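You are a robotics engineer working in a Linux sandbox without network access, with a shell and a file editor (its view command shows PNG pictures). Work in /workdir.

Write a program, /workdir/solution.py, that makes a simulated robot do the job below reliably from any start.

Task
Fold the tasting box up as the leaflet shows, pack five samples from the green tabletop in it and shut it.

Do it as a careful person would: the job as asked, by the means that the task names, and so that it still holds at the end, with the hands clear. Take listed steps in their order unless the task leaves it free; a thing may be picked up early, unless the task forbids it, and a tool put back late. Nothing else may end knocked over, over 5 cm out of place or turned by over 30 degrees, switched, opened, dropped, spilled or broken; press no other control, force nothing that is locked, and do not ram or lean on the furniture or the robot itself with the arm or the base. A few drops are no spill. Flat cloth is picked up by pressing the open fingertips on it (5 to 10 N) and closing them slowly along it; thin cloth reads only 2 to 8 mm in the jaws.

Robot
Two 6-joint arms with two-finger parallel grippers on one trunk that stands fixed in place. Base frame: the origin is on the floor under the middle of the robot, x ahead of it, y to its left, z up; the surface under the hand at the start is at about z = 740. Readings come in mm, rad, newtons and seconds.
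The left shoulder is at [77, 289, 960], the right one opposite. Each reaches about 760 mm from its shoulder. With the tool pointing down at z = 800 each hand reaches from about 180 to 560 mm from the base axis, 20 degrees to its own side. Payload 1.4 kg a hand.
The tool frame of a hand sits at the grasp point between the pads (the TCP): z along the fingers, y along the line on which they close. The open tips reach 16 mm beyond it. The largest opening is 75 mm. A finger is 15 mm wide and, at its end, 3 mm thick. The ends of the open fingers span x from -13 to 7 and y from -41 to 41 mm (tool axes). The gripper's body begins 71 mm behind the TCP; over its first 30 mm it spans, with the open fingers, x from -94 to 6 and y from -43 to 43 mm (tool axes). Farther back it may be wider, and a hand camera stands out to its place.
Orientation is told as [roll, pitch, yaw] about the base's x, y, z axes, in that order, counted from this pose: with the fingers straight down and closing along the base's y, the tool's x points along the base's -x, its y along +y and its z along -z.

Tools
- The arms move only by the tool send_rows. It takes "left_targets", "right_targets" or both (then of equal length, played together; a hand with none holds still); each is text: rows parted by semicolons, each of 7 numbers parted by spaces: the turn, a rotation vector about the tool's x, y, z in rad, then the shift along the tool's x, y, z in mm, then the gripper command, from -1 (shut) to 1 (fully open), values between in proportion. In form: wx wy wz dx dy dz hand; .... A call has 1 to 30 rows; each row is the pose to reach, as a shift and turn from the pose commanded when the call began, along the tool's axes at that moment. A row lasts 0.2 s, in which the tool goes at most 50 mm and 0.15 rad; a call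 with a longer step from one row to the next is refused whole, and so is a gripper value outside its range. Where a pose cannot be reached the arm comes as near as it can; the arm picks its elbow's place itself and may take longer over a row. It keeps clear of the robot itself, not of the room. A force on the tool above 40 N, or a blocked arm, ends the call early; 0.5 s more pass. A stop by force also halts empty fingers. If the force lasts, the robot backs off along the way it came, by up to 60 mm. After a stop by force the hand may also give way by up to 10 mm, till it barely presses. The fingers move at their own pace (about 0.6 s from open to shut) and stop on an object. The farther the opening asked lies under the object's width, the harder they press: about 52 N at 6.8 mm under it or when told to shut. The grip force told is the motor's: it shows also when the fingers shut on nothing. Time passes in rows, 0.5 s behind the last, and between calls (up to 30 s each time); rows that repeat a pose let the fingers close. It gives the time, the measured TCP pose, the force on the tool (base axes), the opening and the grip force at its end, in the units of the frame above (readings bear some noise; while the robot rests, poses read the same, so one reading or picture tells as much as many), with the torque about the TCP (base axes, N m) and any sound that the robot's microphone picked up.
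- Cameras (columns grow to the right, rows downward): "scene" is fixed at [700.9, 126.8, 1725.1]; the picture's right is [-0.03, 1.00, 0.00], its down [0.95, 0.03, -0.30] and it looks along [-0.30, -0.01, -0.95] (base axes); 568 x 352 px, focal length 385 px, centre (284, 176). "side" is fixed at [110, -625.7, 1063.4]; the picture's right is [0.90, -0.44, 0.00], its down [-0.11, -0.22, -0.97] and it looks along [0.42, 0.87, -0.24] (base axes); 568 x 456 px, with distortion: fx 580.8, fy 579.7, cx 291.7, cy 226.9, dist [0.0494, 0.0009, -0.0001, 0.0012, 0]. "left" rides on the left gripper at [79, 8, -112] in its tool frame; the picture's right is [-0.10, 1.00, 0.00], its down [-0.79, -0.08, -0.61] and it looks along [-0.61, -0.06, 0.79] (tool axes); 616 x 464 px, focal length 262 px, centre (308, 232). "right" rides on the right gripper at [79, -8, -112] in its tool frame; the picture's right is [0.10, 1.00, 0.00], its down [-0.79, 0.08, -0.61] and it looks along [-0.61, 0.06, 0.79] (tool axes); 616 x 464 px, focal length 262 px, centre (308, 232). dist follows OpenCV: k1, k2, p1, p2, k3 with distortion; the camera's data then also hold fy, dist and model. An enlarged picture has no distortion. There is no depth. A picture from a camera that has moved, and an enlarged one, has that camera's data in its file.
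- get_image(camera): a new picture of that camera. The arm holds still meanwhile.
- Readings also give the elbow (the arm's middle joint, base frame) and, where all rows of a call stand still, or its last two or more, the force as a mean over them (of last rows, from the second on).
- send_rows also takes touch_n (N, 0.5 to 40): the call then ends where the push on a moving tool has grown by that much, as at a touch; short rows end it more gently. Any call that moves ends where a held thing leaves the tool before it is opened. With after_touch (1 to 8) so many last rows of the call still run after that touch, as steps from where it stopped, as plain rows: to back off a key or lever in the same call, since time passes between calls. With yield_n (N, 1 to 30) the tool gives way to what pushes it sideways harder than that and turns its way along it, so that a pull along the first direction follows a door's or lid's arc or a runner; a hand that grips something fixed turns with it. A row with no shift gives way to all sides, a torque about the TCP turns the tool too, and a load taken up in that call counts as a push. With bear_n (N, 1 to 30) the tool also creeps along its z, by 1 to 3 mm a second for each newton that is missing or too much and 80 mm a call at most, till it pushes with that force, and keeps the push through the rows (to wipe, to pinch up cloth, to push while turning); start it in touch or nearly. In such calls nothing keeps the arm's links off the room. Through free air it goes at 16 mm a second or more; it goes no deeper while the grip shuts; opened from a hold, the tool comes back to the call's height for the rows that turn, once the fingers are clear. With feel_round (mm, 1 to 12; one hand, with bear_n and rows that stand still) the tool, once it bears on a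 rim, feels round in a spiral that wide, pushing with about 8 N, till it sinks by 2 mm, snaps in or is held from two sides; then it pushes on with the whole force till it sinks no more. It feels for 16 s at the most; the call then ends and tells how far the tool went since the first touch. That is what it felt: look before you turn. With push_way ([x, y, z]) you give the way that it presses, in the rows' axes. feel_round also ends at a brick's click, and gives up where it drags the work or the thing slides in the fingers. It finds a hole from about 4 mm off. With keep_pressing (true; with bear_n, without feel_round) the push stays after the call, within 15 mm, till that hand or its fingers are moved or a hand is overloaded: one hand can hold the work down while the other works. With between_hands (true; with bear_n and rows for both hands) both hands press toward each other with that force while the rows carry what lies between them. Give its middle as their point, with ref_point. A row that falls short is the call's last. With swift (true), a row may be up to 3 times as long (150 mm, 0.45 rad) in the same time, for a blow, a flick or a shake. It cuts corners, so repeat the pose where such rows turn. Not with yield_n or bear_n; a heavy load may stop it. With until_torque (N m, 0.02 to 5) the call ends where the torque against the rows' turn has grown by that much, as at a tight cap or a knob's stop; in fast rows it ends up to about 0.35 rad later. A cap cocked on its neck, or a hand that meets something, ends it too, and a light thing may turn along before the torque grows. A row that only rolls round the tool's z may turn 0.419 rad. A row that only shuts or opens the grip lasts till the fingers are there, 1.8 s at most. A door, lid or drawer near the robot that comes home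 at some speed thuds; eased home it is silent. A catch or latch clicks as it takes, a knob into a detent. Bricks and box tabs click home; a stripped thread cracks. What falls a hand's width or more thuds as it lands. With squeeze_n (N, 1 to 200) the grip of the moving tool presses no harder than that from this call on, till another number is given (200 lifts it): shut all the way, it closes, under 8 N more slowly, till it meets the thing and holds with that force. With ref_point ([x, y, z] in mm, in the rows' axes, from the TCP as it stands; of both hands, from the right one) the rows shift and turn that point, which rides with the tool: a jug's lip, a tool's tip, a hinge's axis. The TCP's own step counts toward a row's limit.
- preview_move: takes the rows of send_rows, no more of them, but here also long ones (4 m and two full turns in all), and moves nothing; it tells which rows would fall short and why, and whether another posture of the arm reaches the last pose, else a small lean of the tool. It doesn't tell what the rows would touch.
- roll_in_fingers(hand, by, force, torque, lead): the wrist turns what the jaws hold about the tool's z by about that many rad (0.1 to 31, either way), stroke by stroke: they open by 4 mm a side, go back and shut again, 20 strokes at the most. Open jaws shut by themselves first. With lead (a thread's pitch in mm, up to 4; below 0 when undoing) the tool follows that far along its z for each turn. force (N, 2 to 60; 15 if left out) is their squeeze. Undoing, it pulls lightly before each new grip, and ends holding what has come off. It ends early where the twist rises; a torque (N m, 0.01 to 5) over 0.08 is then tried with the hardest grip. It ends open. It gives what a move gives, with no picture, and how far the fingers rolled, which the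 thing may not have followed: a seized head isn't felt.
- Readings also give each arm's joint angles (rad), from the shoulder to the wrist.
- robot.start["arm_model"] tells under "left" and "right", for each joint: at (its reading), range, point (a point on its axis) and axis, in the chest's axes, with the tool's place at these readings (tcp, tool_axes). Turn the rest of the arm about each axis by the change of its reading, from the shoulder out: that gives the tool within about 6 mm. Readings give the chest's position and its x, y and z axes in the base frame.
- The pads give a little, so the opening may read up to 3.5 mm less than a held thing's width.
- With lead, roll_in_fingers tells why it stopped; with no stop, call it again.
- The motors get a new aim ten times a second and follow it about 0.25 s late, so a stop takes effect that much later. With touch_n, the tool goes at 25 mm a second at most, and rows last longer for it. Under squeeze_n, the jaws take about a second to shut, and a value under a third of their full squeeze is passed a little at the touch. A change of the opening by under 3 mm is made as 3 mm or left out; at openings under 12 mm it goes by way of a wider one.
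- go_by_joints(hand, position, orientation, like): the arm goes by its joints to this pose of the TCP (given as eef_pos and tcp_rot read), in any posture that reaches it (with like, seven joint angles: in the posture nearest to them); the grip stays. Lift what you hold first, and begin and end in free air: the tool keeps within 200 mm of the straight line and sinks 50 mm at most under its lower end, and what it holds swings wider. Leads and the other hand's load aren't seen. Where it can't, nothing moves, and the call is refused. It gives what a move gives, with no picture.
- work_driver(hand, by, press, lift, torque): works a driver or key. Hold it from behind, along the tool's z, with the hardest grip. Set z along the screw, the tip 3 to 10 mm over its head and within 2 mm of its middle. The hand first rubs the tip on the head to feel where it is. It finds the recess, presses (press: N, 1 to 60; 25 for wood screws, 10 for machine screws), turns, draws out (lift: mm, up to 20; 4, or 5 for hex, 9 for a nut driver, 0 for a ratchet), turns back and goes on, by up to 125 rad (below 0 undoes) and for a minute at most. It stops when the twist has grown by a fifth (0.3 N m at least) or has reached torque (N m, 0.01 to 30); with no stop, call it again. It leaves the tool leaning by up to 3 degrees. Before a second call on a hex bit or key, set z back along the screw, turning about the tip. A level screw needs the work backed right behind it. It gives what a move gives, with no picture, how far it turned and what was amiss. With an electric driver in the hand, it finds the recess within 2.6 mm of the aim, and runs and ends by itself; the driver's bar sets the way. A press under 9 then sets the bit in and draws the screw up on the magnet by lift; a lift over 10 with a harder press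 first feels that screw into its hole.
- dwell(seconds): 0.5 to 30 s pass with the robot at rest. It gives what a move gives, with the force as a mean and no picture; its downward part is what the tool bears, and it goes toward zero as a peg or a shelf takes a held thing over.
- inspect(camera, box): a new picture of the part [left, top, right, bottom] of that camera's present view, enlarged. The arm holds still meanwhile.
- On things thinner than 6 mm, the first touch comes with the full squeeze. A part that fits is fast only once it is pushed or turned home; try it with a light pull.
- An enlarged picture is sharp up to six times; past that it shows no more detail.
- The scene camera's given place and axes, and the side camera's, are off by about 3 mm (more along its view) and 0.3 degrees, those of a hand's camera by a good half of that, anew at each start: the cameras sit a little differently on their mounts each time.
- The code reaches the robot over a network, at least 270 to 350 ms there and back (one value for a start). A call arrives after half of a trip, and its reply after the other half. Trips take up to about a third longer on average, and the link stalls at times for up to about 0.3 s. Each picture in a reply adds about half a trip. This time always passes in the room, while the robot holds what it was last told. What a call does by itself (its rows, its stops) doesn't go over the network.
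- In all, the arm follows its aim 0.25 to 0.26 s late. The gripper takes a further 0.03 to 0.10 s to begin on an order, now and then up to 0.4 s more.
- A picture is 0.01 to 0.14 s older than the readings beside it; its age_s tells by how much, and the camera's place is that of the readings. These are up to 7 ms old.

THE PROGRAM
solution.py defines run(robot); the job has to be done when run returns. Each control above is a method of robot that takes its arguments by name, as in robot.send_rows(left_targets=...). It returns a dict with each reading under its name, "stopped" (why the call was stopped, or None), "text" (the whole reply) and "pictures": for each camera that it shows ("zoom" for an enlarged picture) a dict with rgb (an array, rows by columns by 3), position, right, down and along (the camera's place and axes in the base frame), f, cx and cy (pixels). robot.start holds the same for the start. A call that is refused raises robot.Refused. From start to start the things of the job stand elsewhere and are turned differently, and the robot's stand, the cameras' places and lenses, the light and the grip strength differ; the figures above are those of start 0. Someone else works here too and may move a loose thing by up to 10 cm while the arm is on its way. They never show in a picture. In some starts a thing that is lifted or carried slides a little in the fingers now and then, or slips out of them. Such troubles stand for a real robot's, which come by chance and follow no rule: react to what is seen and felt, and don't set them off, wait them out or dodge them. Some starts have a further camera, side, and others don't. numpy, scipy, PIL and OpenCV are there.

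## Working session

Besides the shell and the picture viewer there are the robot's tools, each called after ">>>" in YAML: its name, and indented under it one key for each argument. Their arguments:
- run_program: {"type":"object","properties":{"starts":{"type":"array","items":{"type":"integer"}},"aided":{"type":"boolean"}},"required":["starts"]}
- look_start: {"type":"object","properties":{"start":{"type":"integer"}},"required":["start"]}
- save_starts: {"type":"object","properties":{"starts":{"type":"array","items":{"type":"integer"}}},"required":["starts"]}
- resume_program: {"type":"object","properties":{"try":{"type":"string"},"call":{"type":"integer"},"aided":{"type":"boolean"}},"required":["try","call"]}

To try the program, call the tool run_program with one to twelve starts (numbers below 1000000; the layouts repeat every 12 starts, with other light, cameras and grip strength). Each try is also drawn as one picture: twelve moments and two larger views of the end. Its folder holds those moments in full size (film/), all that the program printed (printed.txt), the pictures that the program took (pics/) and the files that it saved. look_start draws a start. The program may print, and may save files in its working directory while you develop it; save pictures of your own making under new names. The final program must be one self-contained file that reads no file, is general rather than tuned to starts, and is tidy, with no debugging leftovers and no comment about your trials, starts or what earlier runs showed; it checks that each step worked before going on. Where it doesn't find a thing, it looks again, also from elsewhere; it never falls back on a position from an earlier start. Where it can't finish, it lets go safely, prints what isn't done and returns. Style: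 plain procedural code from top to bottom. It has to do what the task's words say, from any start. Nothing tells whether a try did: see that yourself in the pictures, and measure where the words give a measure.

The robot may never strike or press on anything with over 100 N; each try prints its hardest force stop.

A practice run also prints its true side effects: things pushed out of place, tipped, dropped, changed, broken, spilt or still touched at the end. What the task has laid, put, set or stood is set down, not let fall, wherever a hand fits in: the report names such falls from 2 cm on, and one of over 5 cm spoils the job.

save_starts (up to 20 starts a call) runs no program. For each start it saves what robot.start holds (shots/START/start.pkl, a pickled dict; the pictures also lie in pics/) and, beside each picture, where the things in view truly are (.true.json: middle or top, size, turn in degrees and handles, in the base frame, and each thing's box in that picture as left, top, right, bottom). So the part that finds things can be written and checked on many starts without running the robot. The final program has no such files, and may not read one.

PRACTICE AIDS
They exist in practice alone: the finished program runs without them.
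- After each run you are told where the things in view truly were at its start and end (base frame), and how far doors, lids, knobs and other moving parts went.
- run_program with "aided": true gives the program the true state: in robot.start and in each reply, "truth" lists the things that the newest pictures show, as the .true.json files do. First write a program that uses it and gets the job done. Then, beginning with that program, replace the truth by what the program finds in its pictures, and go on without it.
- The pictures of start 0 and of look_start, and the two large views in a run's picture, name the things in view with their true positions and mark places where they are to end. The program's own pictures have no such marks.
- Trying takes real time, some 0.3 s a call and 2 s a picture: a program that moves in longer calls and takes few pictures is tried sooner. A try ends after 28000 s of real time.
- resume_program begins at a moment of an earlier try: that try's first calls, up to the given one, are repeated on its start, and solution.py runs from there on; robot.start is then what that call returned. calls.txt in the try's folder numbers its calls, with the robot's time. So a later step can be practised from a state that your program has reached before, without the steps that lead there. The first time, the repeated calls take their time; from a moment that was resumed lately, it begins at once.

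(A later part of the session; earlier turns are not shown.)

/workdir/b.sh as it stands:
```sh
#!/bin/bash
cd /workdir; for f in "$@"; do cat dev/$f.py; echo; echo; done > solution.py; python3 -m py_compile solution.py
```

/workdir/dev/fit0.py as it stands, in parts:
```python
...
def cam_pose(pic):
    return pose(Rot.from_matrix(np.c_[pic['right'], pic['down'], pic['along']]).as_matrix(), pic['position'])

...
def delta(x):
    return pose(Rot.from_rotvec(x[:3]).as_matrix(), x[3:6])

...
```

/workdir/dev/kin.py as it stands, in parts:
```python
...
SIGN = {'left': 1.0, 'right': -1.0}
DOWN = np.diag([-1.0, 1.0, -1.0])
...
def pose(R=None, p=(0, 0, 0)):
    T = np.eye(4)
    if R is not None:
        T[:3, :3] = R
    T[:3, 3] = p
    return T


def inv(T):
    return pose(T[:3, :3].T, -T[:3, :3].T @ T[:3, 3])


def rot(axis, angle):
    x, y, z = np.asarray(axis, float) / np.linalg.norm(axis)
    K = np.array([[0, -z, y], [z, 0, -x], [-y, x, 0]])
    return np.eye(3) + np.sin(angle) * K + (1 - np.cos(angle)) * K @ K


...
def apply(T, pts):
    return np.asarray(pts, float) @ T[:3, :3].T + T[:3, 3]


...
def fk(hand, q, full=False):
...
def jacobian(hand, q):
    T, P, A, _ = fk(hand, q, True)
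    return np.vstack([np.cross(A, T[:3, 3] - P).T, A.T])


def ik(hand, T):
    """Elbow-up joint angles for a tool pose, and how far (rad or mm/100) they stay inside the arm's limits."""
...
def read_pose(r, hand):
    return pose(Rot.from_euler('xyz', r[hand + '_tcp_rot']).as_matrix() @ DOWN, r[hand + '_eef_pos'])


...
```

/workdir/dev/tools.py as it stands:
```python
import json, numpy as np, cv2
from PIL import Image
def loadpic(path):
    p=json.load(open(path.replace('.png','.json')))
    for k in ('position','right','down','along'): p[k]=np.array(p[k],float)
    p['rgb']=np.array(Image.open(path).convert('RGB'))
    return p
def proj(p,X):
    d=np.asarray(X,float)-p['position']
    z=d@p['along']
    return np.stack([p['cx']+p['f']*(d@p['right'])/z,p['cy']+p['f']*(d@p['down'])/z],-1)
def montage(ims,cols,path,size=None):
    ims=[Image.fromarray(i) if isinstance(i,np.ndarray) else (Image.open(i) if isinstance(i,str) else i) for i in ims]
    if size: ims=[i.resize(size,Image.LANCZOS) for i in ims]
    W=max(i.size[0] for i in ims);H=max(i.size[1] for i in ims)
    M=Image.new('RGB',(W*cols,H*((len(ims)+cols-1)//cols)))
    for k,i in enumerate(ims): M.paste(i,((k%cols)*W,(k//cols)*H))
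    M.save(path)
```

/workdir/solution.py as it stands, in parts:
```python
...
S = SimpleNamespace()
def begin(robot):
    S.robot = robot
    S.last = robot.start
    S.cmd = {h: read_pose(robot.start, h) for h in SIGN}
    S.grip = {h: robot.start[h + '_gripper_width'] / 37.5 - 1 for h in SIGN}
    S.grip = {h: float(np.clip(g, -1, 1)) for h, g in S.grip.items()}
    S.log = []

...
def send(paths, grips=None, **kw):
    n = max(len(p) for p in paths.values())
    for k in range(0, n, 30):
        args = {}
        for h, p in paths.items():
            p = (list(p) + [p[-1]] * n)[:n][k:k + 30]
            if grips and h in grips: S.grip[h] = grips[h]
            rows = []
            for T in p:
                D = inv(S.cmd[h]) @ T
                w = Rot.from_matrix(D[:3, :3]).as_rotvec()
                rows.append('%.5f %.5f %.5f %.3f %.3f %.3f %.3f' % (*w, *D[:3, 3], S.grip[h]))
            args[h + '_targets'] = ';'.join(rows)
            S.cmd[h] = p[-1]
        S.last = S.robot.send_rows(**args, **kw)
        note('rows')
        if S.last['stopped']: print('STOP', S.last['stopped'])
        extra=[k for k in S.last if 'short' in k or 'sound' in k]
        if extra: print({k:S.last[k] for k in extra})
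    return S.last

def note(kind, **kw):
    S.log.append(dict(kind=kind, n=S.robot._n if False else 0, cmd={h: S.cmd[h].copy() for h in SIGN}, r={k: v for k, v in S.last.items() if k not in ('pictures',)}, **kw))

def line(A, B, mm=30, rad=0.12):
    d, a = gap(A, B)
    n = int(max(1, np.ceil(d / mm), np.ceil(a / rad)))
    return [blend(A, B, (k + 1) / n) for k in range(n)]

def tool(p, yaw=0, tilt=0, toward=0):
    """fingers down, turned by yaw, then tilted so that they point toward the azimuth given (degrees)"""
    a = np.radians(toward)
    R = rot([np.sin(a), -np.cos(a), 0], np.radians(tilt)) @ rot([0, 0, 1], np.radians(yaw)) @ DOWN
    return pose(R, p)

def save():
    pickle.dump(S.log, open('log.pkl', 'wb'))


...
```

View /tmp/a.png

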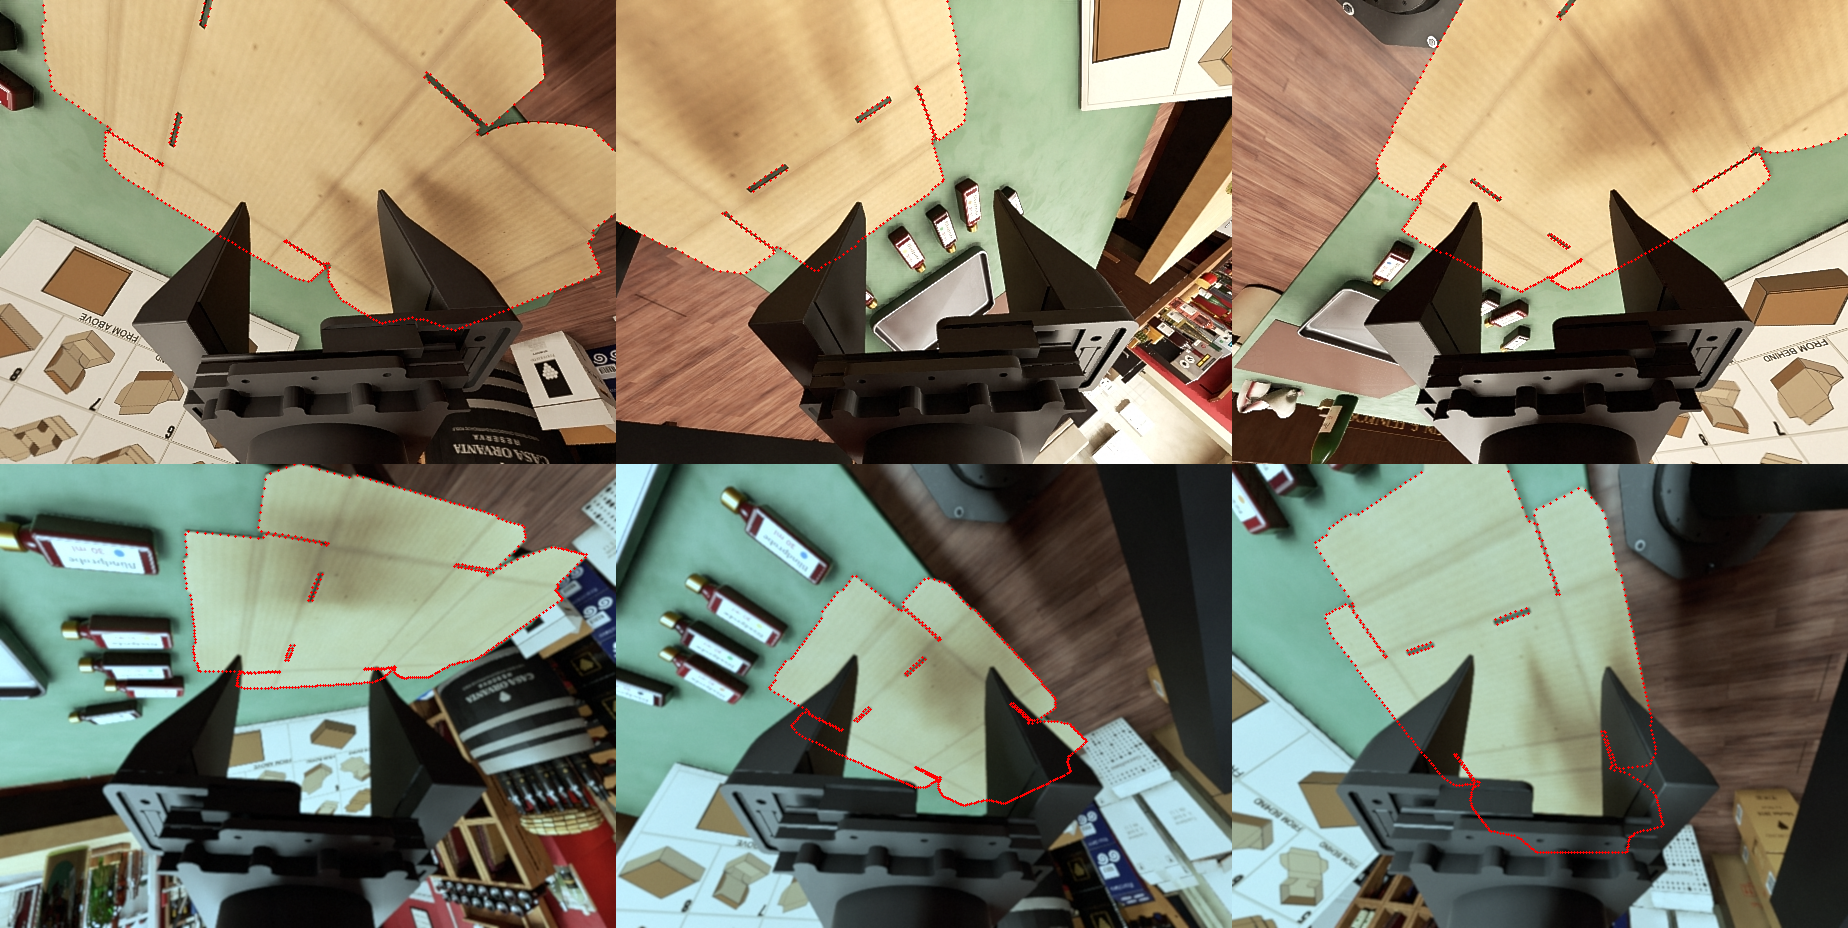

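```bash
cd /workdir; cat > /tmp/an2.py <<'E'
import sys,pickle;sys.path.insert(0,'/workdir/dev')
for f in ('kin','tools','boxmodel','fit0'): exec(open(f'/workdir/dev/{f}.py').read())
np.set_printoptions(precision=2,suppress=True,linewidth=200)
out=pickle.load(open('/tmp/cal5.pkl','rb'))
MASS=[0,1.47,0.98,0.47,0.4,0.7]
def grav(h,q):
    T,P,A,L=fk(h,q,True)
    coms=[P[0],(P[1]+P[2])/2,(P[2]+P[3])/2,(P[3]+P[4])/2,P[4]+10*T[:3,2],P[4]+80*T[:3,2]]
    return np.array([sum(np.cross(coms[k]-P[j],[0,0,-9.81*MASS[k]/1000])@A[j] for k in range(j,6)) for j in range(6)])
for h in SIGN:
    D=[d for d in out if d['h']==h and d['n']>100]
    qs=[ik(h,d['Tr'])[0] for d in D];es=[ik(h,d['cmd'])[0]-q for d,q in zip(D,qs)];gs=[grav(h,q) for q in qs]
    Cn=inv(D[0]['Tr'])@D[0]['C'];print(np.round(Cn,4).tolist())
    for name,use in (('off',0),('off+cam',1),('+grav',2),('+fric',3),('+base',4),('+gain',5)):
        def res(x,pr=True):
            r=[]
            for d,q,e,g in zip(D,qs,es,gs):
                qq=q+x[:6]/1000+(use>=2)*x[12:18]*g/1000+(use>=3)*x[18:24]*np.tanh(e/0.005)/1000+(use>=5)*x[30:36]*(q-np.mean(qs,0))/1000
                T=fk(h,qq)
                if use>=4: T=pose(p=[400,100,740])@delta(np.r_[x[24:27]/1000,x[27:30]])@pose(p=[-400,-100,-740])@T
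                if use>=1: T=T@delta(np.r_[x[6:9]/1000,x[9:12]])
                E=inv(T)@d['Tt']
                r.append(np.r_[Rot.from_matrix(E[:3,:3]).as_rotvec()*200,T[:3,:3]@E[:3,3]])
            r=np.array(r)
            return np.r_[r.ravel(),x/100] if pr else r
        s=least_squares(res,np.zeros(36))
        print(h,name,res(s.x,False).std(0));print('     ',s.x[:[6,12,18,24,30,36][use]])
E
python3 /tmp/an2.py
```

```text
[[-0.0973, -0.7874, -0.6088, 79.5035], [0.9953, -0.077, -0.0596, 7.6713], [0.0, -0.6117, 0.7911, -112.6533], [0.0, 0.0, 0.0, 1.0]]
left off [0.85 0.63 0.78 1.62 1.59 1.82]
      [ -4.93 -13.4   26.36 -20.05  -5.88  33.73]
left off+cam [0.8  0.6  0.75 1.1  1.08 1.29]
      [ -9.63  -7.82  29.17 -28.14  -6.53  14.04  -0.69  -0.64 -13.85   0.33  -3.39  -2.98]
left +grav [0.63 0.62 0.73 0.93 1.04 1.12]
      [ -9.21 -24.58  14.9  -26.8   -6.26  14.28  -0.91   0.46 -14.11   0.18  -3.23  -1.23   0.     1.16   3.06   5.8    6.54   0.  ]
left +fric [0.6  0.61 0.54 0.76 0.82 1.08]
      [ -9.03 -26.04  12.15 -28.04  -5.86  14.64  -0.81   0.26 -14.48   0.07  -3.04  -1.69   0.     1.37   3.84   4.02   9.19  -0.    -3.16  -2.46  -1.98  -1.03  -0.12  -0.64]
left +base [0.42 0.33 0.31 0.45 0.53 0.26]
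      [ -3.88  -7.77  14.9  -17.98 -16.78  17.66  -0.38   0.28 -17.57  -0.    -2.89  -1.21  -0.     1.32   1.22   5.15  20.84   0.    -3.15  -1.87  -1.41  -1.08  -0.6   -0.89   1.53 -22.85   1.64   5.52
   3.17   4.91]
left +gain [0.4  0.25 0.32 0.4  0.45 0.24]
      [ -3.91  -6.82  14.56 -16.53 -16.76  17.61  -0.27   0.34 -17.48  -0.09  -2.83  -2.1    0.     1.27   0.75   0.47  36.97   0.    -3.24  -1.7   -1.    -0.73  -0.67  -0.64   2.71 -21.08   1.73   4.61
   3.64   3.48  -5.37  -4.5   -4.12  -6.87   9.92  -0.62]
[[0.0978, -0.7871, -0.609, 78.8119], [0.9952, 0.077, 0.0603, -8.8213], [-0.0005, -0.612, 0.7909, -112.2224], [0.0, 0.0, 0.0, 1.0]]
right off [0.7  0.71 0.95 1.32 1.4  1.11]
      [ 16.42   5.08  -3.49   0.25  31.59 -45.79]
right off+cam [0.71 0.72 0.94 1.29 0.76 0.95]
      [ 15.6   13.3   -5.81  -6.69  31.7  -23.33   0.44   1.3  -23.26   1.23  -1.23  -3.32]
right +grav [0.6  0.63 0.88 1.11 0.64 0.85]
      [ 15.42  12.61 -13.3   -3.71  30.74 -23.62   1.38   0.75 -23.55   1.25  -1.26  -1.39   0.    -0.2    0.81  11.66   5.49   0.  ]
right +fric [0.6  0.62 0.68 0.98 0.44 0.77]
      [ 14.88   6.48 -13.82  -3.21  30.15 -23.89   1.85   0.81 -23.81   1.12  -1.07  -1.08  -0.     0.26   1.07  10.56   3.52   0.    -3.17  -0.76   0.42  -0.52  -0.9   -1.27]
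right +base [0.28 0.35 0.32 0.66 0.44 0.33]
      [  4.76   3.15   2.9   -3.28  19.32 -25.6   -0.22  -1.18 -25.57   0.87  -1.37  -0.7    0.     0.63   0.3   12.1   14.05  -0.    -3.23  -1.1    0.05  -0.46  -1.51  -1.72   0.13 -16.57   3.93   1.92
   5.16   4.58]
right +gain [0.27 0.35 0.3  0.59 0.48 0.28]
      [  4.91   6.46   7.86  -7.65  19.36 -25.48  -0.39  -1.22 -25.42   0.74  -1.28  -1.24   0.     0.29   0.12  10.84  -3.14  -0.    -3.19  -1.16   0.18  -0.45  -1.58  -1.88  -0.7  -15.61   4.05   1.74
   4.92   4.69  -3.61  -3.18  -4.72  -2.06  -9.73   0.8 ]
```

```bash
cd /workdir; cat > /tmp/an3.py <<'E'
import sys,pickle;sys.path.insert(0,'/workdir/dev')
for f in ('kin','tools','boxmodel','fit0'): exec(open(f'/workdir/dev/{f}.py').read())
np.set_printoptions(precision=2,suppress=True,linewidth=200)
L=pickle.load(open('/workdir/runs/005_start0/log.pkl','rb'))
MASS=[0,1.47,0.98,0.47,0.4,0.7]
def grav(h,q):
    T,P,A,L=fk(h,q,True)
    coms=[P[0],(P[1]+P[2])/2,(P[2]+P[3])/2,(P[3]+P[4])/2,P[4]+10*T[:3,2],P[4]+80*T[:3,2]]
    return np.array([sum(np.cross(coms[k]-P[j],[0,0,-9.81*MASS[k]/1000])@A[j] for k in range(j,6)) for j in range(6)])
for h in SIGN:
    rows=[];prev=None
    for i,e in enumerate(L):
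        r=e['r'];q=ik(h,read_pose(r,h))[0];qc=ik(h,e['cmd'][h])[0]
        if e['kind']=='pic' and e['hand']==h:
            J=jacobian(h,q);J[:3]/=1000
            if prev is not None and q[2]>0.75: rows.append((qc-q,J,np.array(r[h+'_mean force']),np.array(r[h+'_wrist_torque']),grav(h,q),q-prev,q))
            prev=q
    def f(x,mode):
        out=[]
        for e,J,F,T,g,dq,q in rows:
            tau=-x[:6]*e
            if mode==0: Fp=np.linalg.solve(J[:3,:3].T,tau[:3])
            if mode==1: Fp=np.linalg.lstsq(J[:3].T,tau,rcond=None)[0]
            if mode==2: Fp=np.linalg.solve(J.T,tau)[:3]
            if mode==3: Fp=np.linalg.solve(J@J.T+x[6]**2*np.eye(6),J@tau)[:3]
            out.append(Fp-F)
        return np.ravel(out)
    for mode in range(4):
        s=least_squares(f,[80,80,80,10,10,10,.05],args=(mode,));print(h,mode,s.x,s.fun.std(),np.std([r[2] for r in rows]))
    for j in range(6):
        m=[r for r in rows if abs(r[5][j])>0.08]
        A=np.array([[np.sign(r[5][j]),np.sign(r[5][j])*abs(r[4][j]),1,r[4][j]] for r in m]);y=np.array([r[0][j] for r in m])*1000
        c=np.linalg.lstsq(A,y,rcond=None)[0];print(j,c,np.std(A@c-y),'g range',np.min([r[4][j] for r in m]).round(2),np.max([r[4][j] for r in m]).round(2), 'mean f',np.mean(y*A[:,0]).round(1))
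E
python3 /tmp/an3.py
```

```text
left 0 [36.05  4.99 82.66 10.   10.   10.    0.05] 3.1971350450260863 4.880465417525551
left 1 [ 56.74  15.25 208.61 -18.58  27.07 -12.24   0.05] 2.8076536451791623 4.880465417525551
left 2 [38.33 75.74 -3.82 16.77  3.4   3.56  0.05] 2.268467230344592 4.880465417525551
left 3 [43.63 75.7  35.16 23.12 -1.07  4.1   0.07] 2.0812374757909122 4.880465417525551
0 [ 2.63  0.   -1.77  0.  ] 3.338922072774793 g range 0.0 0.0 mean f 3.1
1 [ 3.49  1.94 -0.95 -0.11] 4.963336947615817 g range 4.91 12.19 mean f 21.5
2 [ 6.37  1.2  -0.78 -0.6 ] 9.610190876566039 g range 4.4 5.61 mean f 12.4
3 [10.34 10.82 -0.71  4.44] 5.713831884043879 g range -0.17 0.88 mean f 13.2
4 [  7.17  21.43  -1.08 -10.12] 4.306553968012003 g range -0.24 0.28 mean f 10.6
5 [ 9.57 -0.   -1.49  0.  ] 2.406004358638742 g range -0.0 0.0 mean f 9.5
right 0 [ 31.67   6.92 114.03  10.    10.    10.     0.05] 3.559096412149165 5.9710776277205975
right 1 [  15.64   21.78  286.8    24.96  -43.15 -197.23    0.05] 3.320171064792087 5.9710776277205975
right 2 [29.94 64.19 30.01  2.04 22.24  0.58  0.05] 1.576820609727757 5.9710776277205975
right 3 [27.95 57.45 13.47 -1.27 18.34  0.17  0.  ] 2.196697081643747 5.9710776277205975
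0 [ 1.31  0.   -0.62  0.  ] 2.909160997029647 g range 0.0 0.0 mean f 1.3
1 [ 37.2   -1.31 -16.22   1.42] 3.9781099276284664 g range 9.13 12.46 mean f 24.0
2 [ 5.83  1.48 32.23 -6.73] 8.823330219188259 g range 4.33 5.81 mean f 12.8
3 [ 9.35  2.62 -1.48  3.66] 7.213520378763074 g range -0.59 0.86 mean f 9.5
4 [ 14.45 -39.82  -2.69 -18.23] 6.242543205866272 g range -0.29 0.23 mean f 11.2
5 [10.42  0.   -1.32  0.  ] 2.2609644077924886 g range -0.0 0.0 mean f 10.5
```

```bash
cd /workdir
cat > dev/move1.py <<'E'
MASS = [0, 1.47, 0.98, 0.47, 0.4, 0.7]
STIFF = np.array([80, 80, 80, 10, 10, 10.0])
RUB = np.array([4, 22, 17, 9, 9, 9]) / 1000
CAL0 = {'left': [-3.88, -7.77, 14.9, -17.98, -16.78, 17.66, -0.38, 0.28, -17.57, 0, -2.89, -1.21, 0, 1.32, 1.22, 5.15, 20.84, 0, -3.15, -1.87, -1.41, -1.08, -0.6, -0.89, 1.53, -22.85, 1.64, 5.52, 3.17, 4.91],
        'right': [4.76, 3.15, 2.9, -3.28, 19.32, -25.6, -0.22, -1.18, -25.57, 0.87, -1.37, -0.7, 0, 0.63, 0.3, 12.1, 14.05, 0, -3.23, -1.1, 0.05, -0.46, -1.51, -1.72, 0.13, -16.57, 3.93, 1.92, 5.16, 4.58]}

def delta(x):
    return pose(Rot.from_rotvec(x[:3]).as_matrix(), x[3:6])

def grav(h, q):
    T, P, A, L = fk(h, q, True)
    coms = [P[0], (P[1] + P[2]) / 2, (P[2] + P[3]) / 2, (P[3] + P[4]) / 2, P[4] + 10 * T[:3, 2], P[4] + 80 * T[:3, 2]]
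    return np.array([sum(np.cross(coms[k] - P[j], [0, 0, -9.81 * MASS[k] / 1000]) @ A[j] for k in range(j, 6)) for j in range(6)])

def true_fk(h, q, s=0):
    x = np.array(CAL0[h])
    T = fk(h, q + (x[:6] + x[12:18] * grav(h, q) + x[18:24] * s) / 1000)
    return pose(p=[400, 100, 740]) @ delta(np.r_[x[24:27] / 1000, x[27:30]]) @ pose(p=[-400, -100, -740]) @ T @ delta([0, 0, x[8] / 1000, 0, 0, 0])

def joints_for(h, T):
    R = T
    for _ in range(3):
        q, m = ik(h, R)
        R = R @ inv(true_fk(h, q)) @ T
    return ik(h, R)

def q_now(h):
    return ik(h, read_pose(S.last, h))[0]

def here(h):
    q = q_now(h)
    return true_fk(h, q, np.tanh((ik(h, S.cmd[h])[0] - q) / 0.005))

def start1(robot):
    begin(robot)
    S.aim = {h: here(h) for h in SIGN}
    S.slip = {h: np.zeros(6) for h in SIGN}

def follow(paths, forces=None, grips=None, hold=0, **kw):
    out = {}
    for h, path in paths.items():
        prev = joints_for(h, S.aim[h])[0]
        rows = []
        for k, T in enumerate(path):
            q, m = joints_for(h, T)
            assert m > 0, (h, q, m)
            S.slip[h] = np.clip(S.slip[h] + (q - prev) / 0.004, -1, 1)
            prev = q
            c = q + RUB * S.slip[h]
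            if forces and h in forces:
                F = np.array(forces[h], float); F = F[k] if F.ndim > 1 else F
                c = c + jacobian(h, q)[:3].T @ F / 1000 / STIFF
            last = rows[-1] if rows else S.cmd[h]
            rows += line(last, fk(h, c), 48, 0.145)
        S.aim[h] = path[-1]
        out[h] = rows + [rows[-1]] * hold
    return send(out, grips, **kw)

def go(h, T, mm=25, rad=0.1, force=None, grip=None, hold=0, **kw):
    return follow({h: line(S.aim[h], T, mm, rad)}, {h: force} if force is not None else None, {h: grip} if grip is not None else None, hold, **kw)

def tip(p, yaw=0, tilt=0, toward=0, at=(0, 0, 16)):
    return tool(p, yaw, tilt, toward) @ pose(p=-np.array(at, float))

def show(h, tag='', at=(0, 0, 16)):
    e = (ik(h, S.cmd[h])[0] - q_now(h)) * 1000
    print(tag, h[0], 'tip', np.round(apply(inv(S.box) @ here(h), at), 1), 'err', np.round(apply(here(h), at) - apply(S.aim[h], at), 1), 'e', np.round(e), 'F', S.last[h + '_wrist_force'], 'T', S.last[h + '_wrist_torque'], 'w', S.last[h + '_gripper_width'])

def angles(tag=''):
    t = S.last.get('truth') or []
    print('   ', tag, ' '.join('%s=%s' % (x['name'][12:].replace(' ', '_'), x['now']) for x in t if 'now' in x and abs(x['now']) > 0.5), [(x['centre'], x['yaw'], x['tilt']) for x in t if x['name'] == 'tasting box'])

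def snap(cam, tag=''):
    r = S.robot.get_image(camera=cam)
    note('pic', hand=cam, pic=r['pictures'][cam], tag=tag)
    return r['pictures'][cam]

def zoom(cam, X, size):
    p = S.robot.start['pictures'][cam]
    d = np.asarray(X, float) - p['position']; z = d @ p['along']
    u, v, r = p['cx'] + p['f'] * (d @ p['right']) / z, p['cy'] + p['f'] * (d @ p['down']) / z, p['f'] * size / z / 2
    H, W = p['rgb'].shape[:2]
    r2 = r * H / W
    u, v = np.clip(u, r, W - r), np.clip(v, r2, H - r2)
    return S.robot.inspect(camera=cam, box=[int(u - r), int(v - r2), int(u + r), int(v + r2)])['pictures']['zoom']
E
cat > dev/exp_a.py <<'E'
def run(robot):
    start1(robot)
    B = S.box = pose(rot([0, 0, 1], np.radians(4.85)), [418.6, 137, 740])
    try:
        follow({'left': line(S.aim['left'], tool([250, 330, 900])), 'right': line(S.aim['right'], B @ tip([0, -40, 60], 60, 15, 60))}, grips={'left': -1, 'right': -1}, hold=3)
        show('left'); show('right')
        for z in (30, 15, 8, 5, 3, 0):
            go('right', B @ tip([0, -40, z], 60, 15, 60), 8, hold=1); show('right', 'z%d' % z)
        for f in (4, 8, 12, 16, 12):
            go('right', B @ tip([0, -40, 0], 60, 15, 60), force=[0, 0, -f], hold=1); show('right', 'f%d' % f)
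        # near side: push on the edge with the flat of a finger, tool leaning
        def P(u, z): return B @ tip([u, 50, z], -90, 20, 0)
        go('left', P(-165, 40), hold=3); show('left')
        for u, z in ((-165, 15), (-165, 5), (-165, 0), (-158, 0), (-152, 0)):
            go('left', P(u, z), 8, hold=1); show('left', 'u%d z%d' % (u, z))
        for f in (1, 2, 3):
            go('left', P(-150, 0), force=B[:3, :3] @ [f, 0, 0], hold=1); show('left', 'f%d' % f); angles()
        zoom('side', apply(B, [-120, 0, 30]), 300)
        for a in (5, 10, 20, 30, 45, 60):
            c, s = np.cos(np.radians(a)), np.sin(np.radians(a))
            go('left', P(-96.5 - 53 * c, 53 * s * (1 if a < 50 else .85)), 4, force=B[:3, :3] @ [3 * c, 0, -1 * s], hold=1); show('left', 'a%d' % a); angles()
        zoom('side', apply(B, [-120, 0, 30]), 300)
        for u in (-110, -100):
            go('left', P(u, 35), 5, hold=1); show('left', 'u%d' % u); angles()
        zoom('side', apply(B, [-120, 0, 30]), 300)
        go('left', P(-160, 35), 8, hold=1); show('left', 'back'); angles()
        S.last = robot.dwell(seconds=5); angles('5 s')
        zoom('side', apply(B, [-120, 0, 30]), 300)
    finally:
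        save()
E
./b.sh kin move0 move1 exp_a
cat > dev/dry.py <<'E'
# dry run of solution.py against a perfect arm, to catch errors and reach problems
import sys,pickle,numpy as np
sys.path.insert(0,'/workdir');sys.path.insert(0,'/workdir/dev')
import os;os.chdir('/tmp')
from kin import *
import solution
class Fake:
    class Refused(Exception): pass
    def __init__(s,n):
        s.start=pickle.load(open(f'/workdir/shots/{n}/start.pkl','rb'));s.T={h:read_pose(s.start,h) for h in SIGN};s.t=0;s.n=0
    def reply(s):
        r=dict(s.start);r['t']=s.t;s.n+=1
        for h in SIGN:
            r[h+'_eef_pos']=s.T[h][:3,3].tolist();r[h+'_tcp_rot']=Rot.from_matrix(s.T[h][:3,:3]@DOWN).as_euler('xyz').tolist()
        r['pictures']=dict(r['pictures'],zoom=r['pictures']['scene'])
        return r
    def send_rows(s,**k):
        for h in SIGN:
            if h+'_targets' in k:
                rows=[np.array(x.split(),float) for x in k[h+'_targets'].split(';')];prev=np.eye(4)
                for x in rows:
                    D=pose(Rot.from_rotvec(x[:3]).as_matrix(),x[3:6]);E=inv(prev)@D;prev=D
                    assert np.linalg.norm(E[:3,3])<=50 and Rot.from_matrix(E[:3,:3]).magnitude()<=.15,'step'
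                s.T[h]=s.T[h]@D
        s.t+=.2*len(rows)+.85
        return s.reply()
    def __getattr__(s,n): return lambda **k:s.reply()
f=Fake(int(sys.argv[1]));solution.run(f);print('time',f.t,'calls',f.n)
E
python3 dev/dry.py 0 | tail -3
```

```text
      []
    5 s  []
time 49.300000000000004 calls 35
```

>>> run_program:
  starts: [0]
  aided: true

```text
start 0: the program ran to its end; ended at 58 s after 35 calls; force stops 0; side effects: tasting box is still touched; picture: runs/006_start0/film.png
truly, at the start (base frame, mm): tasting box middle [419.0, 137.0, 741.0], turned 5.0 degrees; sample middle [547.0, -97.0, 751.0], turned -93.0 degrees; tasting box inside top [418.0, 139.0, 743.0], turned 5.0 degrees; sample middle [363.0, -113.0, 751.0], turned -84.0 degrees; sample middle [502.0, -109.0, 751.0], turned -87.0 degrees; sample middle [447.0, -107.0, 751.0], turned -86.0 degrees; sample middle [621.0, -152.0, 751.0], turned -75.0 degrees; tasting box left side middle [297.0, 127.0, 741.0], turned to -0.0 degrees (shut 90.0, open 0.0); tasting box left front ear middle [306.0, 24.0, 741.0], turned to -0.0 degrees (shut 90.0, open 0.0); tasting box left back ear middle [288.0, 228.0, 741.0], turned to 0.0 degrees (shut 90.0, open 0.0); tasting box front wall middle [427.0, 35.0, 741.0], turned to -0.0 degrees (shut 90.0, open 0.0); tasting box wall top middle [430.0, 6.0, 741.0], turned to 0.0 degrees (shut 90.0, open 0.0); tasting box back wall middle [410.0, 239.0, 741.0], turned to 0.0 degrees (shut 90.0, open 0.0); tasting box inner wall middle [432.0, -22.0, 741.0], turned to 0.0 degrees (shut 90.0, open 0.0); tasting box left lid wing middle [291.0, 329.0, 741.0], turned to 0.0 degrees (shut 90.0, open 0.0); tasting box right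 side middle [540.0, 147.0, 741.0], turned to -0.0 degrees (shut 90.0, open 0.0)
truly, at the end (base frame, mm): tasting box middle [419.0, 137.0, 741.0], turned 5.0 degrees; sample middle [547.0, -97.0, 751.0], turned -93.0 degrees; tasting box inside top [419.0, 139.0, 743.0], turned 5.0 degrees; sample middle [363.0, -113.0, 751.0], turned -84.0 degrees; sample middle [502.0, -109.0, 751.0], turned -87.0 degrees; sample middle [447.0, -107.0, 751.0], turned -86.0 degrees; sample middle [621.0, -152.0, 751.0], turned -75.0 degrees; tasting box front wall middle [427.0, 35.0, 741.0], turned to 0.0 degrees (shut 90.0, open 0.0); tasting box wall top middle [430.0, 6.0, 742.0], turned to -0.0 degrees (shut 90.0, open 0.0); tasting box left back ear middle [289.0, 228.0, 742.0], turned to 0.0 degrees (shut 90.0, open 0.0); tasting box left side middle [297.0, 127.0, 742.0], turned to 0.0 degrees (shut 90.0, open 0.0); tasting box inner wall middle [432.0, -22.0, 742.0], turned to -0.0 degrees (shut 90.0, open 0.0); tasting box left front ear middle [306.0, 25.0, 742.0], turned to 0.0 degrees (shut 90.0, open 0.0); tasting box right side middle [540.0, 147.0, 741.0], turned to 0.0 degrees (shut 90.0, open 0.0); tasting box right front ear middle [549.0, 45.0, 742.0], turned to 0.0 degrees (shut 90.0, open 0.0); tasting box back wall middle [410.0, 239.0, 741.0], turned to 0.0 degrees (shut 90.0, open 0.0)
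truly, parts that move: tasting box left side turns from 90 (shut) to 0 (open) degrees: -0 at the start, -0 to -0 on the way, 0 at the end; tasting box left front ear turns from 90 (shut) to 0 (open) degrees: -0 at the start, -0 to -0 on the way, 0 at the end; tasting box left back ear turns from 90 (shut) to 0 (open) degrees: 0 at the start, 0 to 0 on the way, 0 at the end; tasting box front wall turns from 90 (shut) to 0 (open) degrees: -0 at the start, -0 to -0 on the way, 0 at the end; tasting box wall top turns from 90 (shut) to 0 (open) degrees: 0 at the start, 0 to 0 on the way, -0 at the end; tasting box back wall turns from 90 (shut) to 0 (open) degrees: 0 at the start, 0 to 0 on the way, 0 at the end; tasting box inner wall turns from 90 (shut) to 0 (open) degrees: 0 at the start, 0 to 0 on the way, -0 at the end; tasting box left lid wing turns from 90 (shut) to 0 (open) degrees: 0 at the start, 0 to 0 on the way, 0 at the end
 10. -18.  11.  -1.] F [0.0, 1.1, 2.7] T [0.03, 0.14, -0.07] w 0.0
u-158 z0 l tip [-158.7   48.9   -2.2] err [-0.6 -1.1 -2.2] e [ -8.   5. -10.  -5.  -5. -11.] F [-3.1, 1.8, 3.6] T [0.08, -0.01, 0.05] w 0.0
u-152 z0 l tip [-154.2   50.4   -2.3] err [-2.2  0.2 -2.3] e [-13.   6. -14.  -7. -16. -16.] F [-3.9, 2.6, 4.2] T [0.13, 0.01, 0.07] w 0.0
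f1 l tip [-147.7   48.3   -0.7] err [ 2.4 -1.5 -0.7] e [ -7.   7. -12. -14.  -6.  -8.] F [-2.8, 1.4, 2.4] T [0.06, 0.03, 0.06] w 0.0
      [([419.0, 137.0, 741.0], 5.0, 0)]
f2 l tip [-146.3   47.4   -0.6] err [ 3.9 -2.3 -0.6] e [ -6.   4. -11. -25.   5. -10.] F [-3.9, 2.2, 1.6] T [0.02, 0.03, 0.06] w 0.0
      [([419.0, 137.0, 741.0], 5.0, 0)]
f3 l tip [-146.1   47.4   -0.6] err [ 4.1 -2.3 -0.6] e [ -8.   3. -14. -37.  15. -16.] F [-4.4, 2.5, 1.6] T [-0.02, 0.0, 0.0] w 0.0
      [([419.0, 137.0, 741.0], 5.0, 0)]
a5 l tip [-137.8   39.3   10.8] err [12.4 -9.7  6.1] e [ -1. -12. -10.  -2.  16.  -9.] F [-0.6, -1.0, -3.8] T [-0.12, 0.04, 0.05] w 0.0
      [([419.0, 137.0, 741.0], 5.0, 0)]
a10 l tip [-136.6   38.2   14.3] err [ 13.  -10.7   5.1] e [ -2. -17. -11.   9.  14. -10.] F [-1.1, -1.0, -4.4] T [-0.17, 0.02, 0.05] w 0.0
      [([419.0, 137.0, 741.0], 5.0, 0)]
a20 l tip [-136.1   37.4   21.9] err [ 11.2 -11.6   3.7] e [-10. -21. -15.  20.   9. -17.] F [-1.0, -0.2, -4.6] T [-0.14, 0.01, 0.05] w 0.0
      [([419.0, 137.0, 741.0], 5.0, 0)]
a30 l tip [-132.3   39.6   31.1] err [10.9 -9.5  4.6] e [ -7. -18. -12.  10.   3. -14.] F [-1.6, -0.7, -4.5] T [-0.09, -0.08, 0.06] w 0.0
      [([419.0, 137.0, 741.0], 5.0, 0)]
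a45 l tip [-125.2   42.6   42.4] err [ 9.4 -6.7  4.9] e [ -8. -15. -13.   8.  -9. -11.] F [-1.5, -0.8, -4.6] T [-0.02, -0.1, 0.07] w 0.0
      [([419.0, 137.0, 741.0], 5.0, 0)]
a60 l tip [-118.7   46.4   40.1] err [ 4.6 -3.2  1.1] e [ -9.  19. -20.  13. -12.  -6.] F [-4.5, 2.5, 0.7] T [-0.02, -0.09, 0.07] w 0.0
      [([419.0, 137.0, 741.0], 5.0, 0)]
u-110 l tip [-110.7   49.9   34.1] err [-0.7 -0.2 -0.9] e [ -5.  16. -17.  -6. -10.  -8.] F [-4.5, 3.7, 3.1] T [0.06, -0.05, 0.06] w 0.0
      [([419.0, 137.0, 741.0], 5.0, 0)]
u-100 l tip [-101.2   50.1   33.9] err [-1.2  0.  -1.1] e [ -6.  16. -17.  -8. -10.  -7.] F [-3.7, 2.2, 2.2] T [0.1, 0.02, 0.08] w 0.0
      [([419.0, 137.0, 741.0], 5.0, 0)]
back l tip [-159.7   51.    35.2] err [0.2 1.  0.2] e [  8. -13.  10.  11.  14.  15.] F [3.8, -3.7, -2.8] T [-0.1, 0.04, -0.07] w 0.0
      [([419.0, 137.0, 741.0], 5.0, 0)]
    5 s  [([419.0, 137.0, 741.0], 5.0, 0)]
```

```bash
cd /workdir; ls runs; head -20 runs/006_start0/printed.txt; ls runs/006_start0/pics; python3 - <<'E'
import sys,glob;sys.path.insert(0,'/workdir/dev')
from tools import *
montage(sorted(glob.glob('runs/006_start0/pics/*zoom.png')),2,'/tmp/a.png')
E
```

```text
002_start10
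003_start0
004_start3
005_start0
006_start0
 l tip [-154.1  206.   144.5] err [-2.4 -0.8  0.5] e [ -6. -12.  10. -13.   6.  -8.] F [4.1, -0.3, 1.5] T [0.0, 0.04, 0.07] w 0.0
 r tip [  0.6 -41.1  59. ] err [ 0.6 -1.  -1. ] e [  3.  33. -45.  30. -11. -12.] F [-10.5, -11.7, -1.8] T [0.02, -0.09, -0.08] w 0.0
z30 r tip [ -0.5 -41.7  30.5] err [-0.3 -1.8  0.5] e [  3.  33.  -5.   1. -11.  -8.] F [1.0, 0.0, 2.8] T [-0.09, 0.04, -0.04] w 0.0
z15 r tip [ -1.1 -42.3  16.1] err [-0.9 -2.3  1.1] e [  3.  35.  -6.  -1. -11.  -7.] F [0.8, 0.5, 2.9] T [-0.1, 0.04, -0.05] w 0.0
z8 r tip [ -2.1 -43.7   4.7] err [-1.8 -3.9 -3.3] e [ 4. 22.  2. -8. -9. -5.] F [-5.0, -6.5, 3.1] T [-0.08, 0.02, -0.02] w 0.0
z5 r tip [ -2.3 -43.7   4.5] err [-1.9 -3.9 -0.5] e [  4.  27.   5. -15.  -9.  -5.] F [-6.7, -8.1, 3.7] T [0.07, -0.05, -0.06] w 0.0
z3 r tip [ -2.3 -43.7   4.4] err [-1.9 -3.9  1.4] e [  4.  29.   7. -20.  -9.  -5.] F [-6.3, -7.5, 3.4] T [0.06, -0.04, -0.04] w 0.0
z0 r tip [ -2.3 -43.6   4.2] err [-1.9 -3.8  4.2] e [  4.  33.  11. -28.  -9.  -5.] F [-6.0, -6.8, 4.8] T [0.01, -0.03, -0.05] w 0.0
f4 r tip [ -2.5 -43.7   3.3] err [-2.2 -3.9  3.3] e [  3.  56.  27. -21.  -7.  -6.] F [2.2, 0.4, 9.7] T [-0.11, 0.06, -0.04] w 0.0
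f8 r tip [ -2.6 -44.6   2.3] err [-2.2 -4.8  2.3] e [  4.  82.  36. -10.  -6.  -8.] F [-3.1, -4.0, 11.8] T [-0.11, 0.03, -0.02] w 0.0
f12 r tip [ -3.7 -44.    1.3] err [-3.3 -4.3  1.3] e [  2. 105.  50.  -3.  -2.  -8.] F [2.3, 2.2, 17.1] T [-0.15, 0.07, -0.01] w 0.0
f16 r tip [ -3.6 -44.5   0.2] err [-3.2 -4.8  0.2] e [  3. 127.  65.   3.  -1.  -8.] F [-4.8, -4.4, 18.6] T [-0.12, -0.02, -0.03] w 0.0
f12 r tip [ -3.8 -43.9   1.2] err [-3.4 -4.2  1.2] e [  2. 105.  48.  -2.  -3.  -8.] F [-2.0, -2.6, 17.3] T [-0.05, -0.09, -0.06] w 0.0
 l tip [-168.2   55.6   36.6] err [-3.7  5.3 -3.4] e [  7.  10.  10. -16.  14. -11.] F [1.5, -0.1, 2.9] T [0.01, 0.13, 0.03] w 0.0
u-165 z15 l tip [-169.5   56.8   12.4] err [-5.1  6.4 -2.6] e [  5.  17.   4. -16.  16.  -1.] F [1.0, 0.5, 4.2] T [0.02, 0.13, 0.02] w 0.0
u-165 z5 l tip [-169.3   56.5    2.1] err [-4.9  6.1 -2.9] e [  5.  15.   5. -14.  16.   1.] F [1.1, 1.5, 3.3] T [0.01, 0.14, 0.03] w 0.0
u-165 z0 l tip [-169.2   57.    -3.7] err [-4.7  6.7 -3.7] e [  4.   5.  10. -18.  11.  -1.] F [0.0, 1.1, 2.7] T [0.03, 0.14, -0.07] w 0.0
u-158 z0 l tip [-158.7   48.9   -2.2] err [-0.6 -1.1 -2.2] e [ -8.   5. -10.  -5.  -5. -11.] F [-3.1, 1.8, 3.6] T [0.08, -0.01, 0.05] w 0.0
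u-152 z0 l tip [-154.2   50.4   -2.3] err [-2.2  0.2 -2.3] e [-13.   6. -14.  -7. -16. -16.] F [-3.9, 2.6, 4.2] T [0.13, 0.01, 0.07] w 0.0
f1 l tip [-147.7   48.3   -0.7] err [ 2.4 -1.5 -0.7] e [ -7.   7. -12. -14.  -6.  -8.] F [-2.8, 1.4, 2.4] T [0.06, 0.03, 0.06] w 0.0
000_left.json
000_left.png
000_right.json
000_right.png
000_scene.json
000_scene.png
000_side.json
000_side.png
027_zoom.json
027_zoom.png
036_zoom.json
036_zoom.png
040_zoom.json
040_zoom.png
044_zoom.json
044_zoom.png
```

View /tmp/a.png

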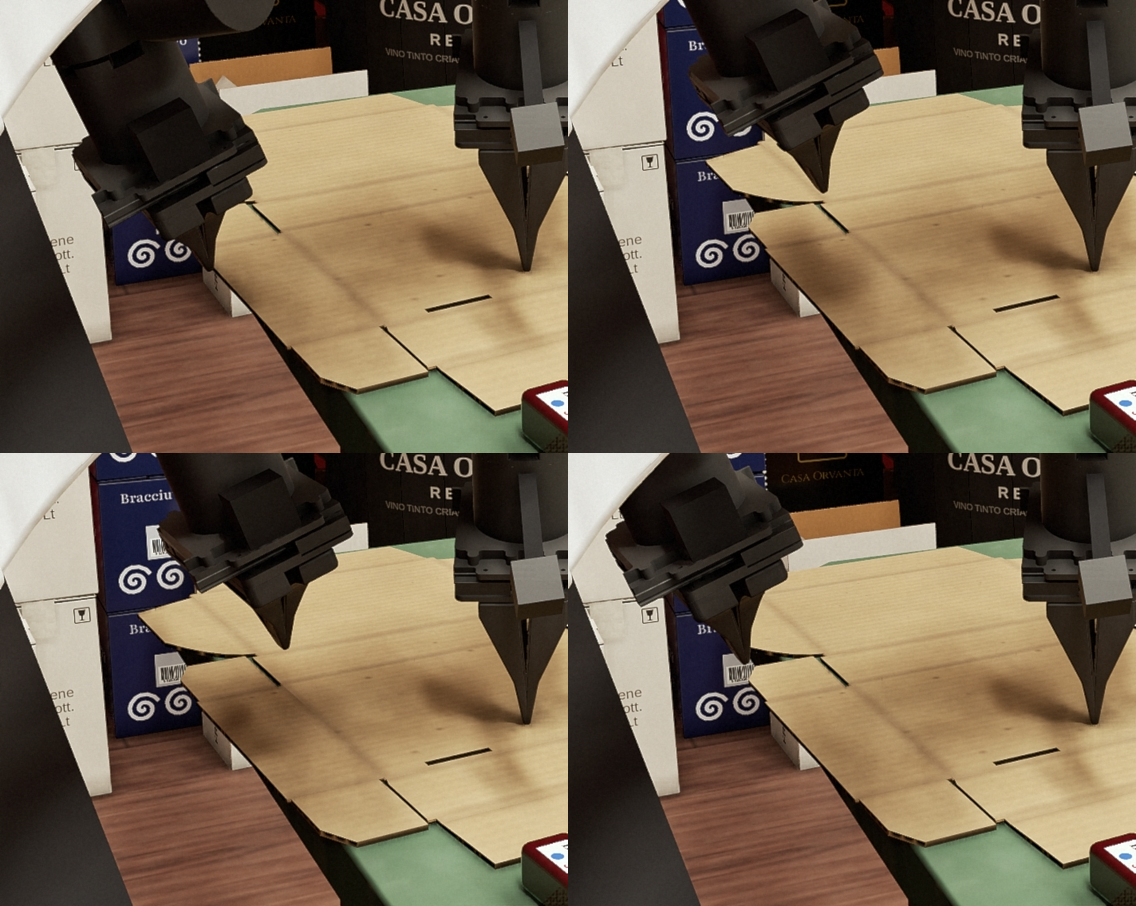

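```bash
cd /workdir
cat > dev/exp_a.py <<'E'
def run(robot):
    start1(robot)
    B = S.box = pose(rot([0, 0, 1], np.radians(4.85)), [418.6, 137, 740])
    V = lambda *v: B[:3, :3] @ np.array(v, float)
    try:
        H = lambda z: B @ tip([-10, -50, z], 60, 30, 50)
        follow({'left': line(S.aim['left'], tool([250, 330, 900])), 'right': line(S.aim['right'], H(50))}, grips={'left': -1, 'right': -1}, hold=3)
        go('right', H(3), 8, hold=1); go('right', H(0), force=[0, 0, -20], hold=1); show('right')
        def P(u, z, t=20): return B @ tip([u, 50, z], -90, t, 0)
        go('left', P(-165, 30), hold=3)
        go('left', P(-160, -1), 8, hold=1); go('left', P(-150, -1), 4, hold=1); show('left')
        for f in (3, 6, 9):
            go('left', P(-149, -1), force=V(f, 0, 0), hold=1); show('left', 'f%d' % f)
        for z in (2, 5, 8, 12, 18):
            go('left', P(-96.5 - np.sqrt(52 ** 2 - z * z), z), 1.5, force=V(9, 0, 0), hold=1); show('left', 'z%d' % z); angles()
        zoom('side', apply(B, [-120, 0, 30]), 300)
        go('left', P(-120, 60), 8); go('left', P(-180, 60), 15); angles()
        go('left', P(-175, -12, 45), 15, hold=2); go('left', P(-138, -12, 45), 6, hold=2); show('left', 'under'); angles()
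        for z in (-5, 0, 5):
            go('left', P(-138, z, 45), 2, hold=1); show('left', 'z%d' % z); angles()
        for a, t in ((15, 45), (30, 45), (45, 40)):
            c, s = np.cos(np.radians(a)), np.sin(np.radians(a))
            go('left', P(-96.5 - 38 * c - 5 * s, 38 * s - 5 * c, t), 3, hold=1); show('left', 'a%d' % a); angles()
        zoom('side', apply(B, [-120, 0, 30]), 300)
        go('left', P(-150, 10, 40), 5, hold=1); show('left', 'back'); angles()
        for a in (60, 90, 120, 150):
            path = [P(-96.5 - 38 * np.cos(b) - 5 * np.sin(b), 38 * np.sin(b) - 5 * np.cos(b), 40) for b in np.radians(np.arange(30, a + 1, 6))]
            follow({'left': path}, hold=2); show('left', 'a%d' % a); angles()
            follow({'left': path[::-1]}); go('left', P(-150, 15, 40), 8, hold=1); angles('back')
            if a in (90, 150):
                S.last = robot.dwell(seconds=10); angles('10 s')
                zoom('side', apply(B, [-120, 0, 30]), 300)
    finally:
        save()
E
./b.sh kin move0 move1 exp_a; python3 dev/dry.py 0 | tail -1
python3 - <<'E'
import sys,pickle;sys.path.insert(0,'/workdir/dev')
from tools import *
# top views of all starts on one grid
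ims=[]
for i in range(12):
    p=pickle.load(open(f'/workdir/shots/{i}/start.pkl','rb'))['pictures']['scene']
    y,x=np.meshgrid(np.arange(600,-500,-2.6),np.arange(1000,50,-2.6))
    uv=proj(p,np.stack([x,y,0*x+742],-1)).astype(np.float32)-.5
    im=cv2.remap(p['rgb'],uv[...,0],uv[...,1],cv2.INTER_LINEAR)
    for X in range(200,1000,200):
        cv2.line(im,(0,int((1000-X)/2.6)),(500,int((1000-X)/2.6)),(0,255,255));cv2.putText(im,str(X),(0,int((1000-X)/2.6)),0,.4,(0,255,255))
    for Y in (-300,0,300): cv2.line(im,(int((600-Y)/2.6),0),(int((600-Y)/2.6),500),(0,255,255))
    cv2.putText(im,str(i),(380,20),0,.7,(255,255,0),2)
    ims.append(im)
montage(ims,4,'/tmp/tops.png')
E
```

```text
time 86.45000000000002 calls 43
```

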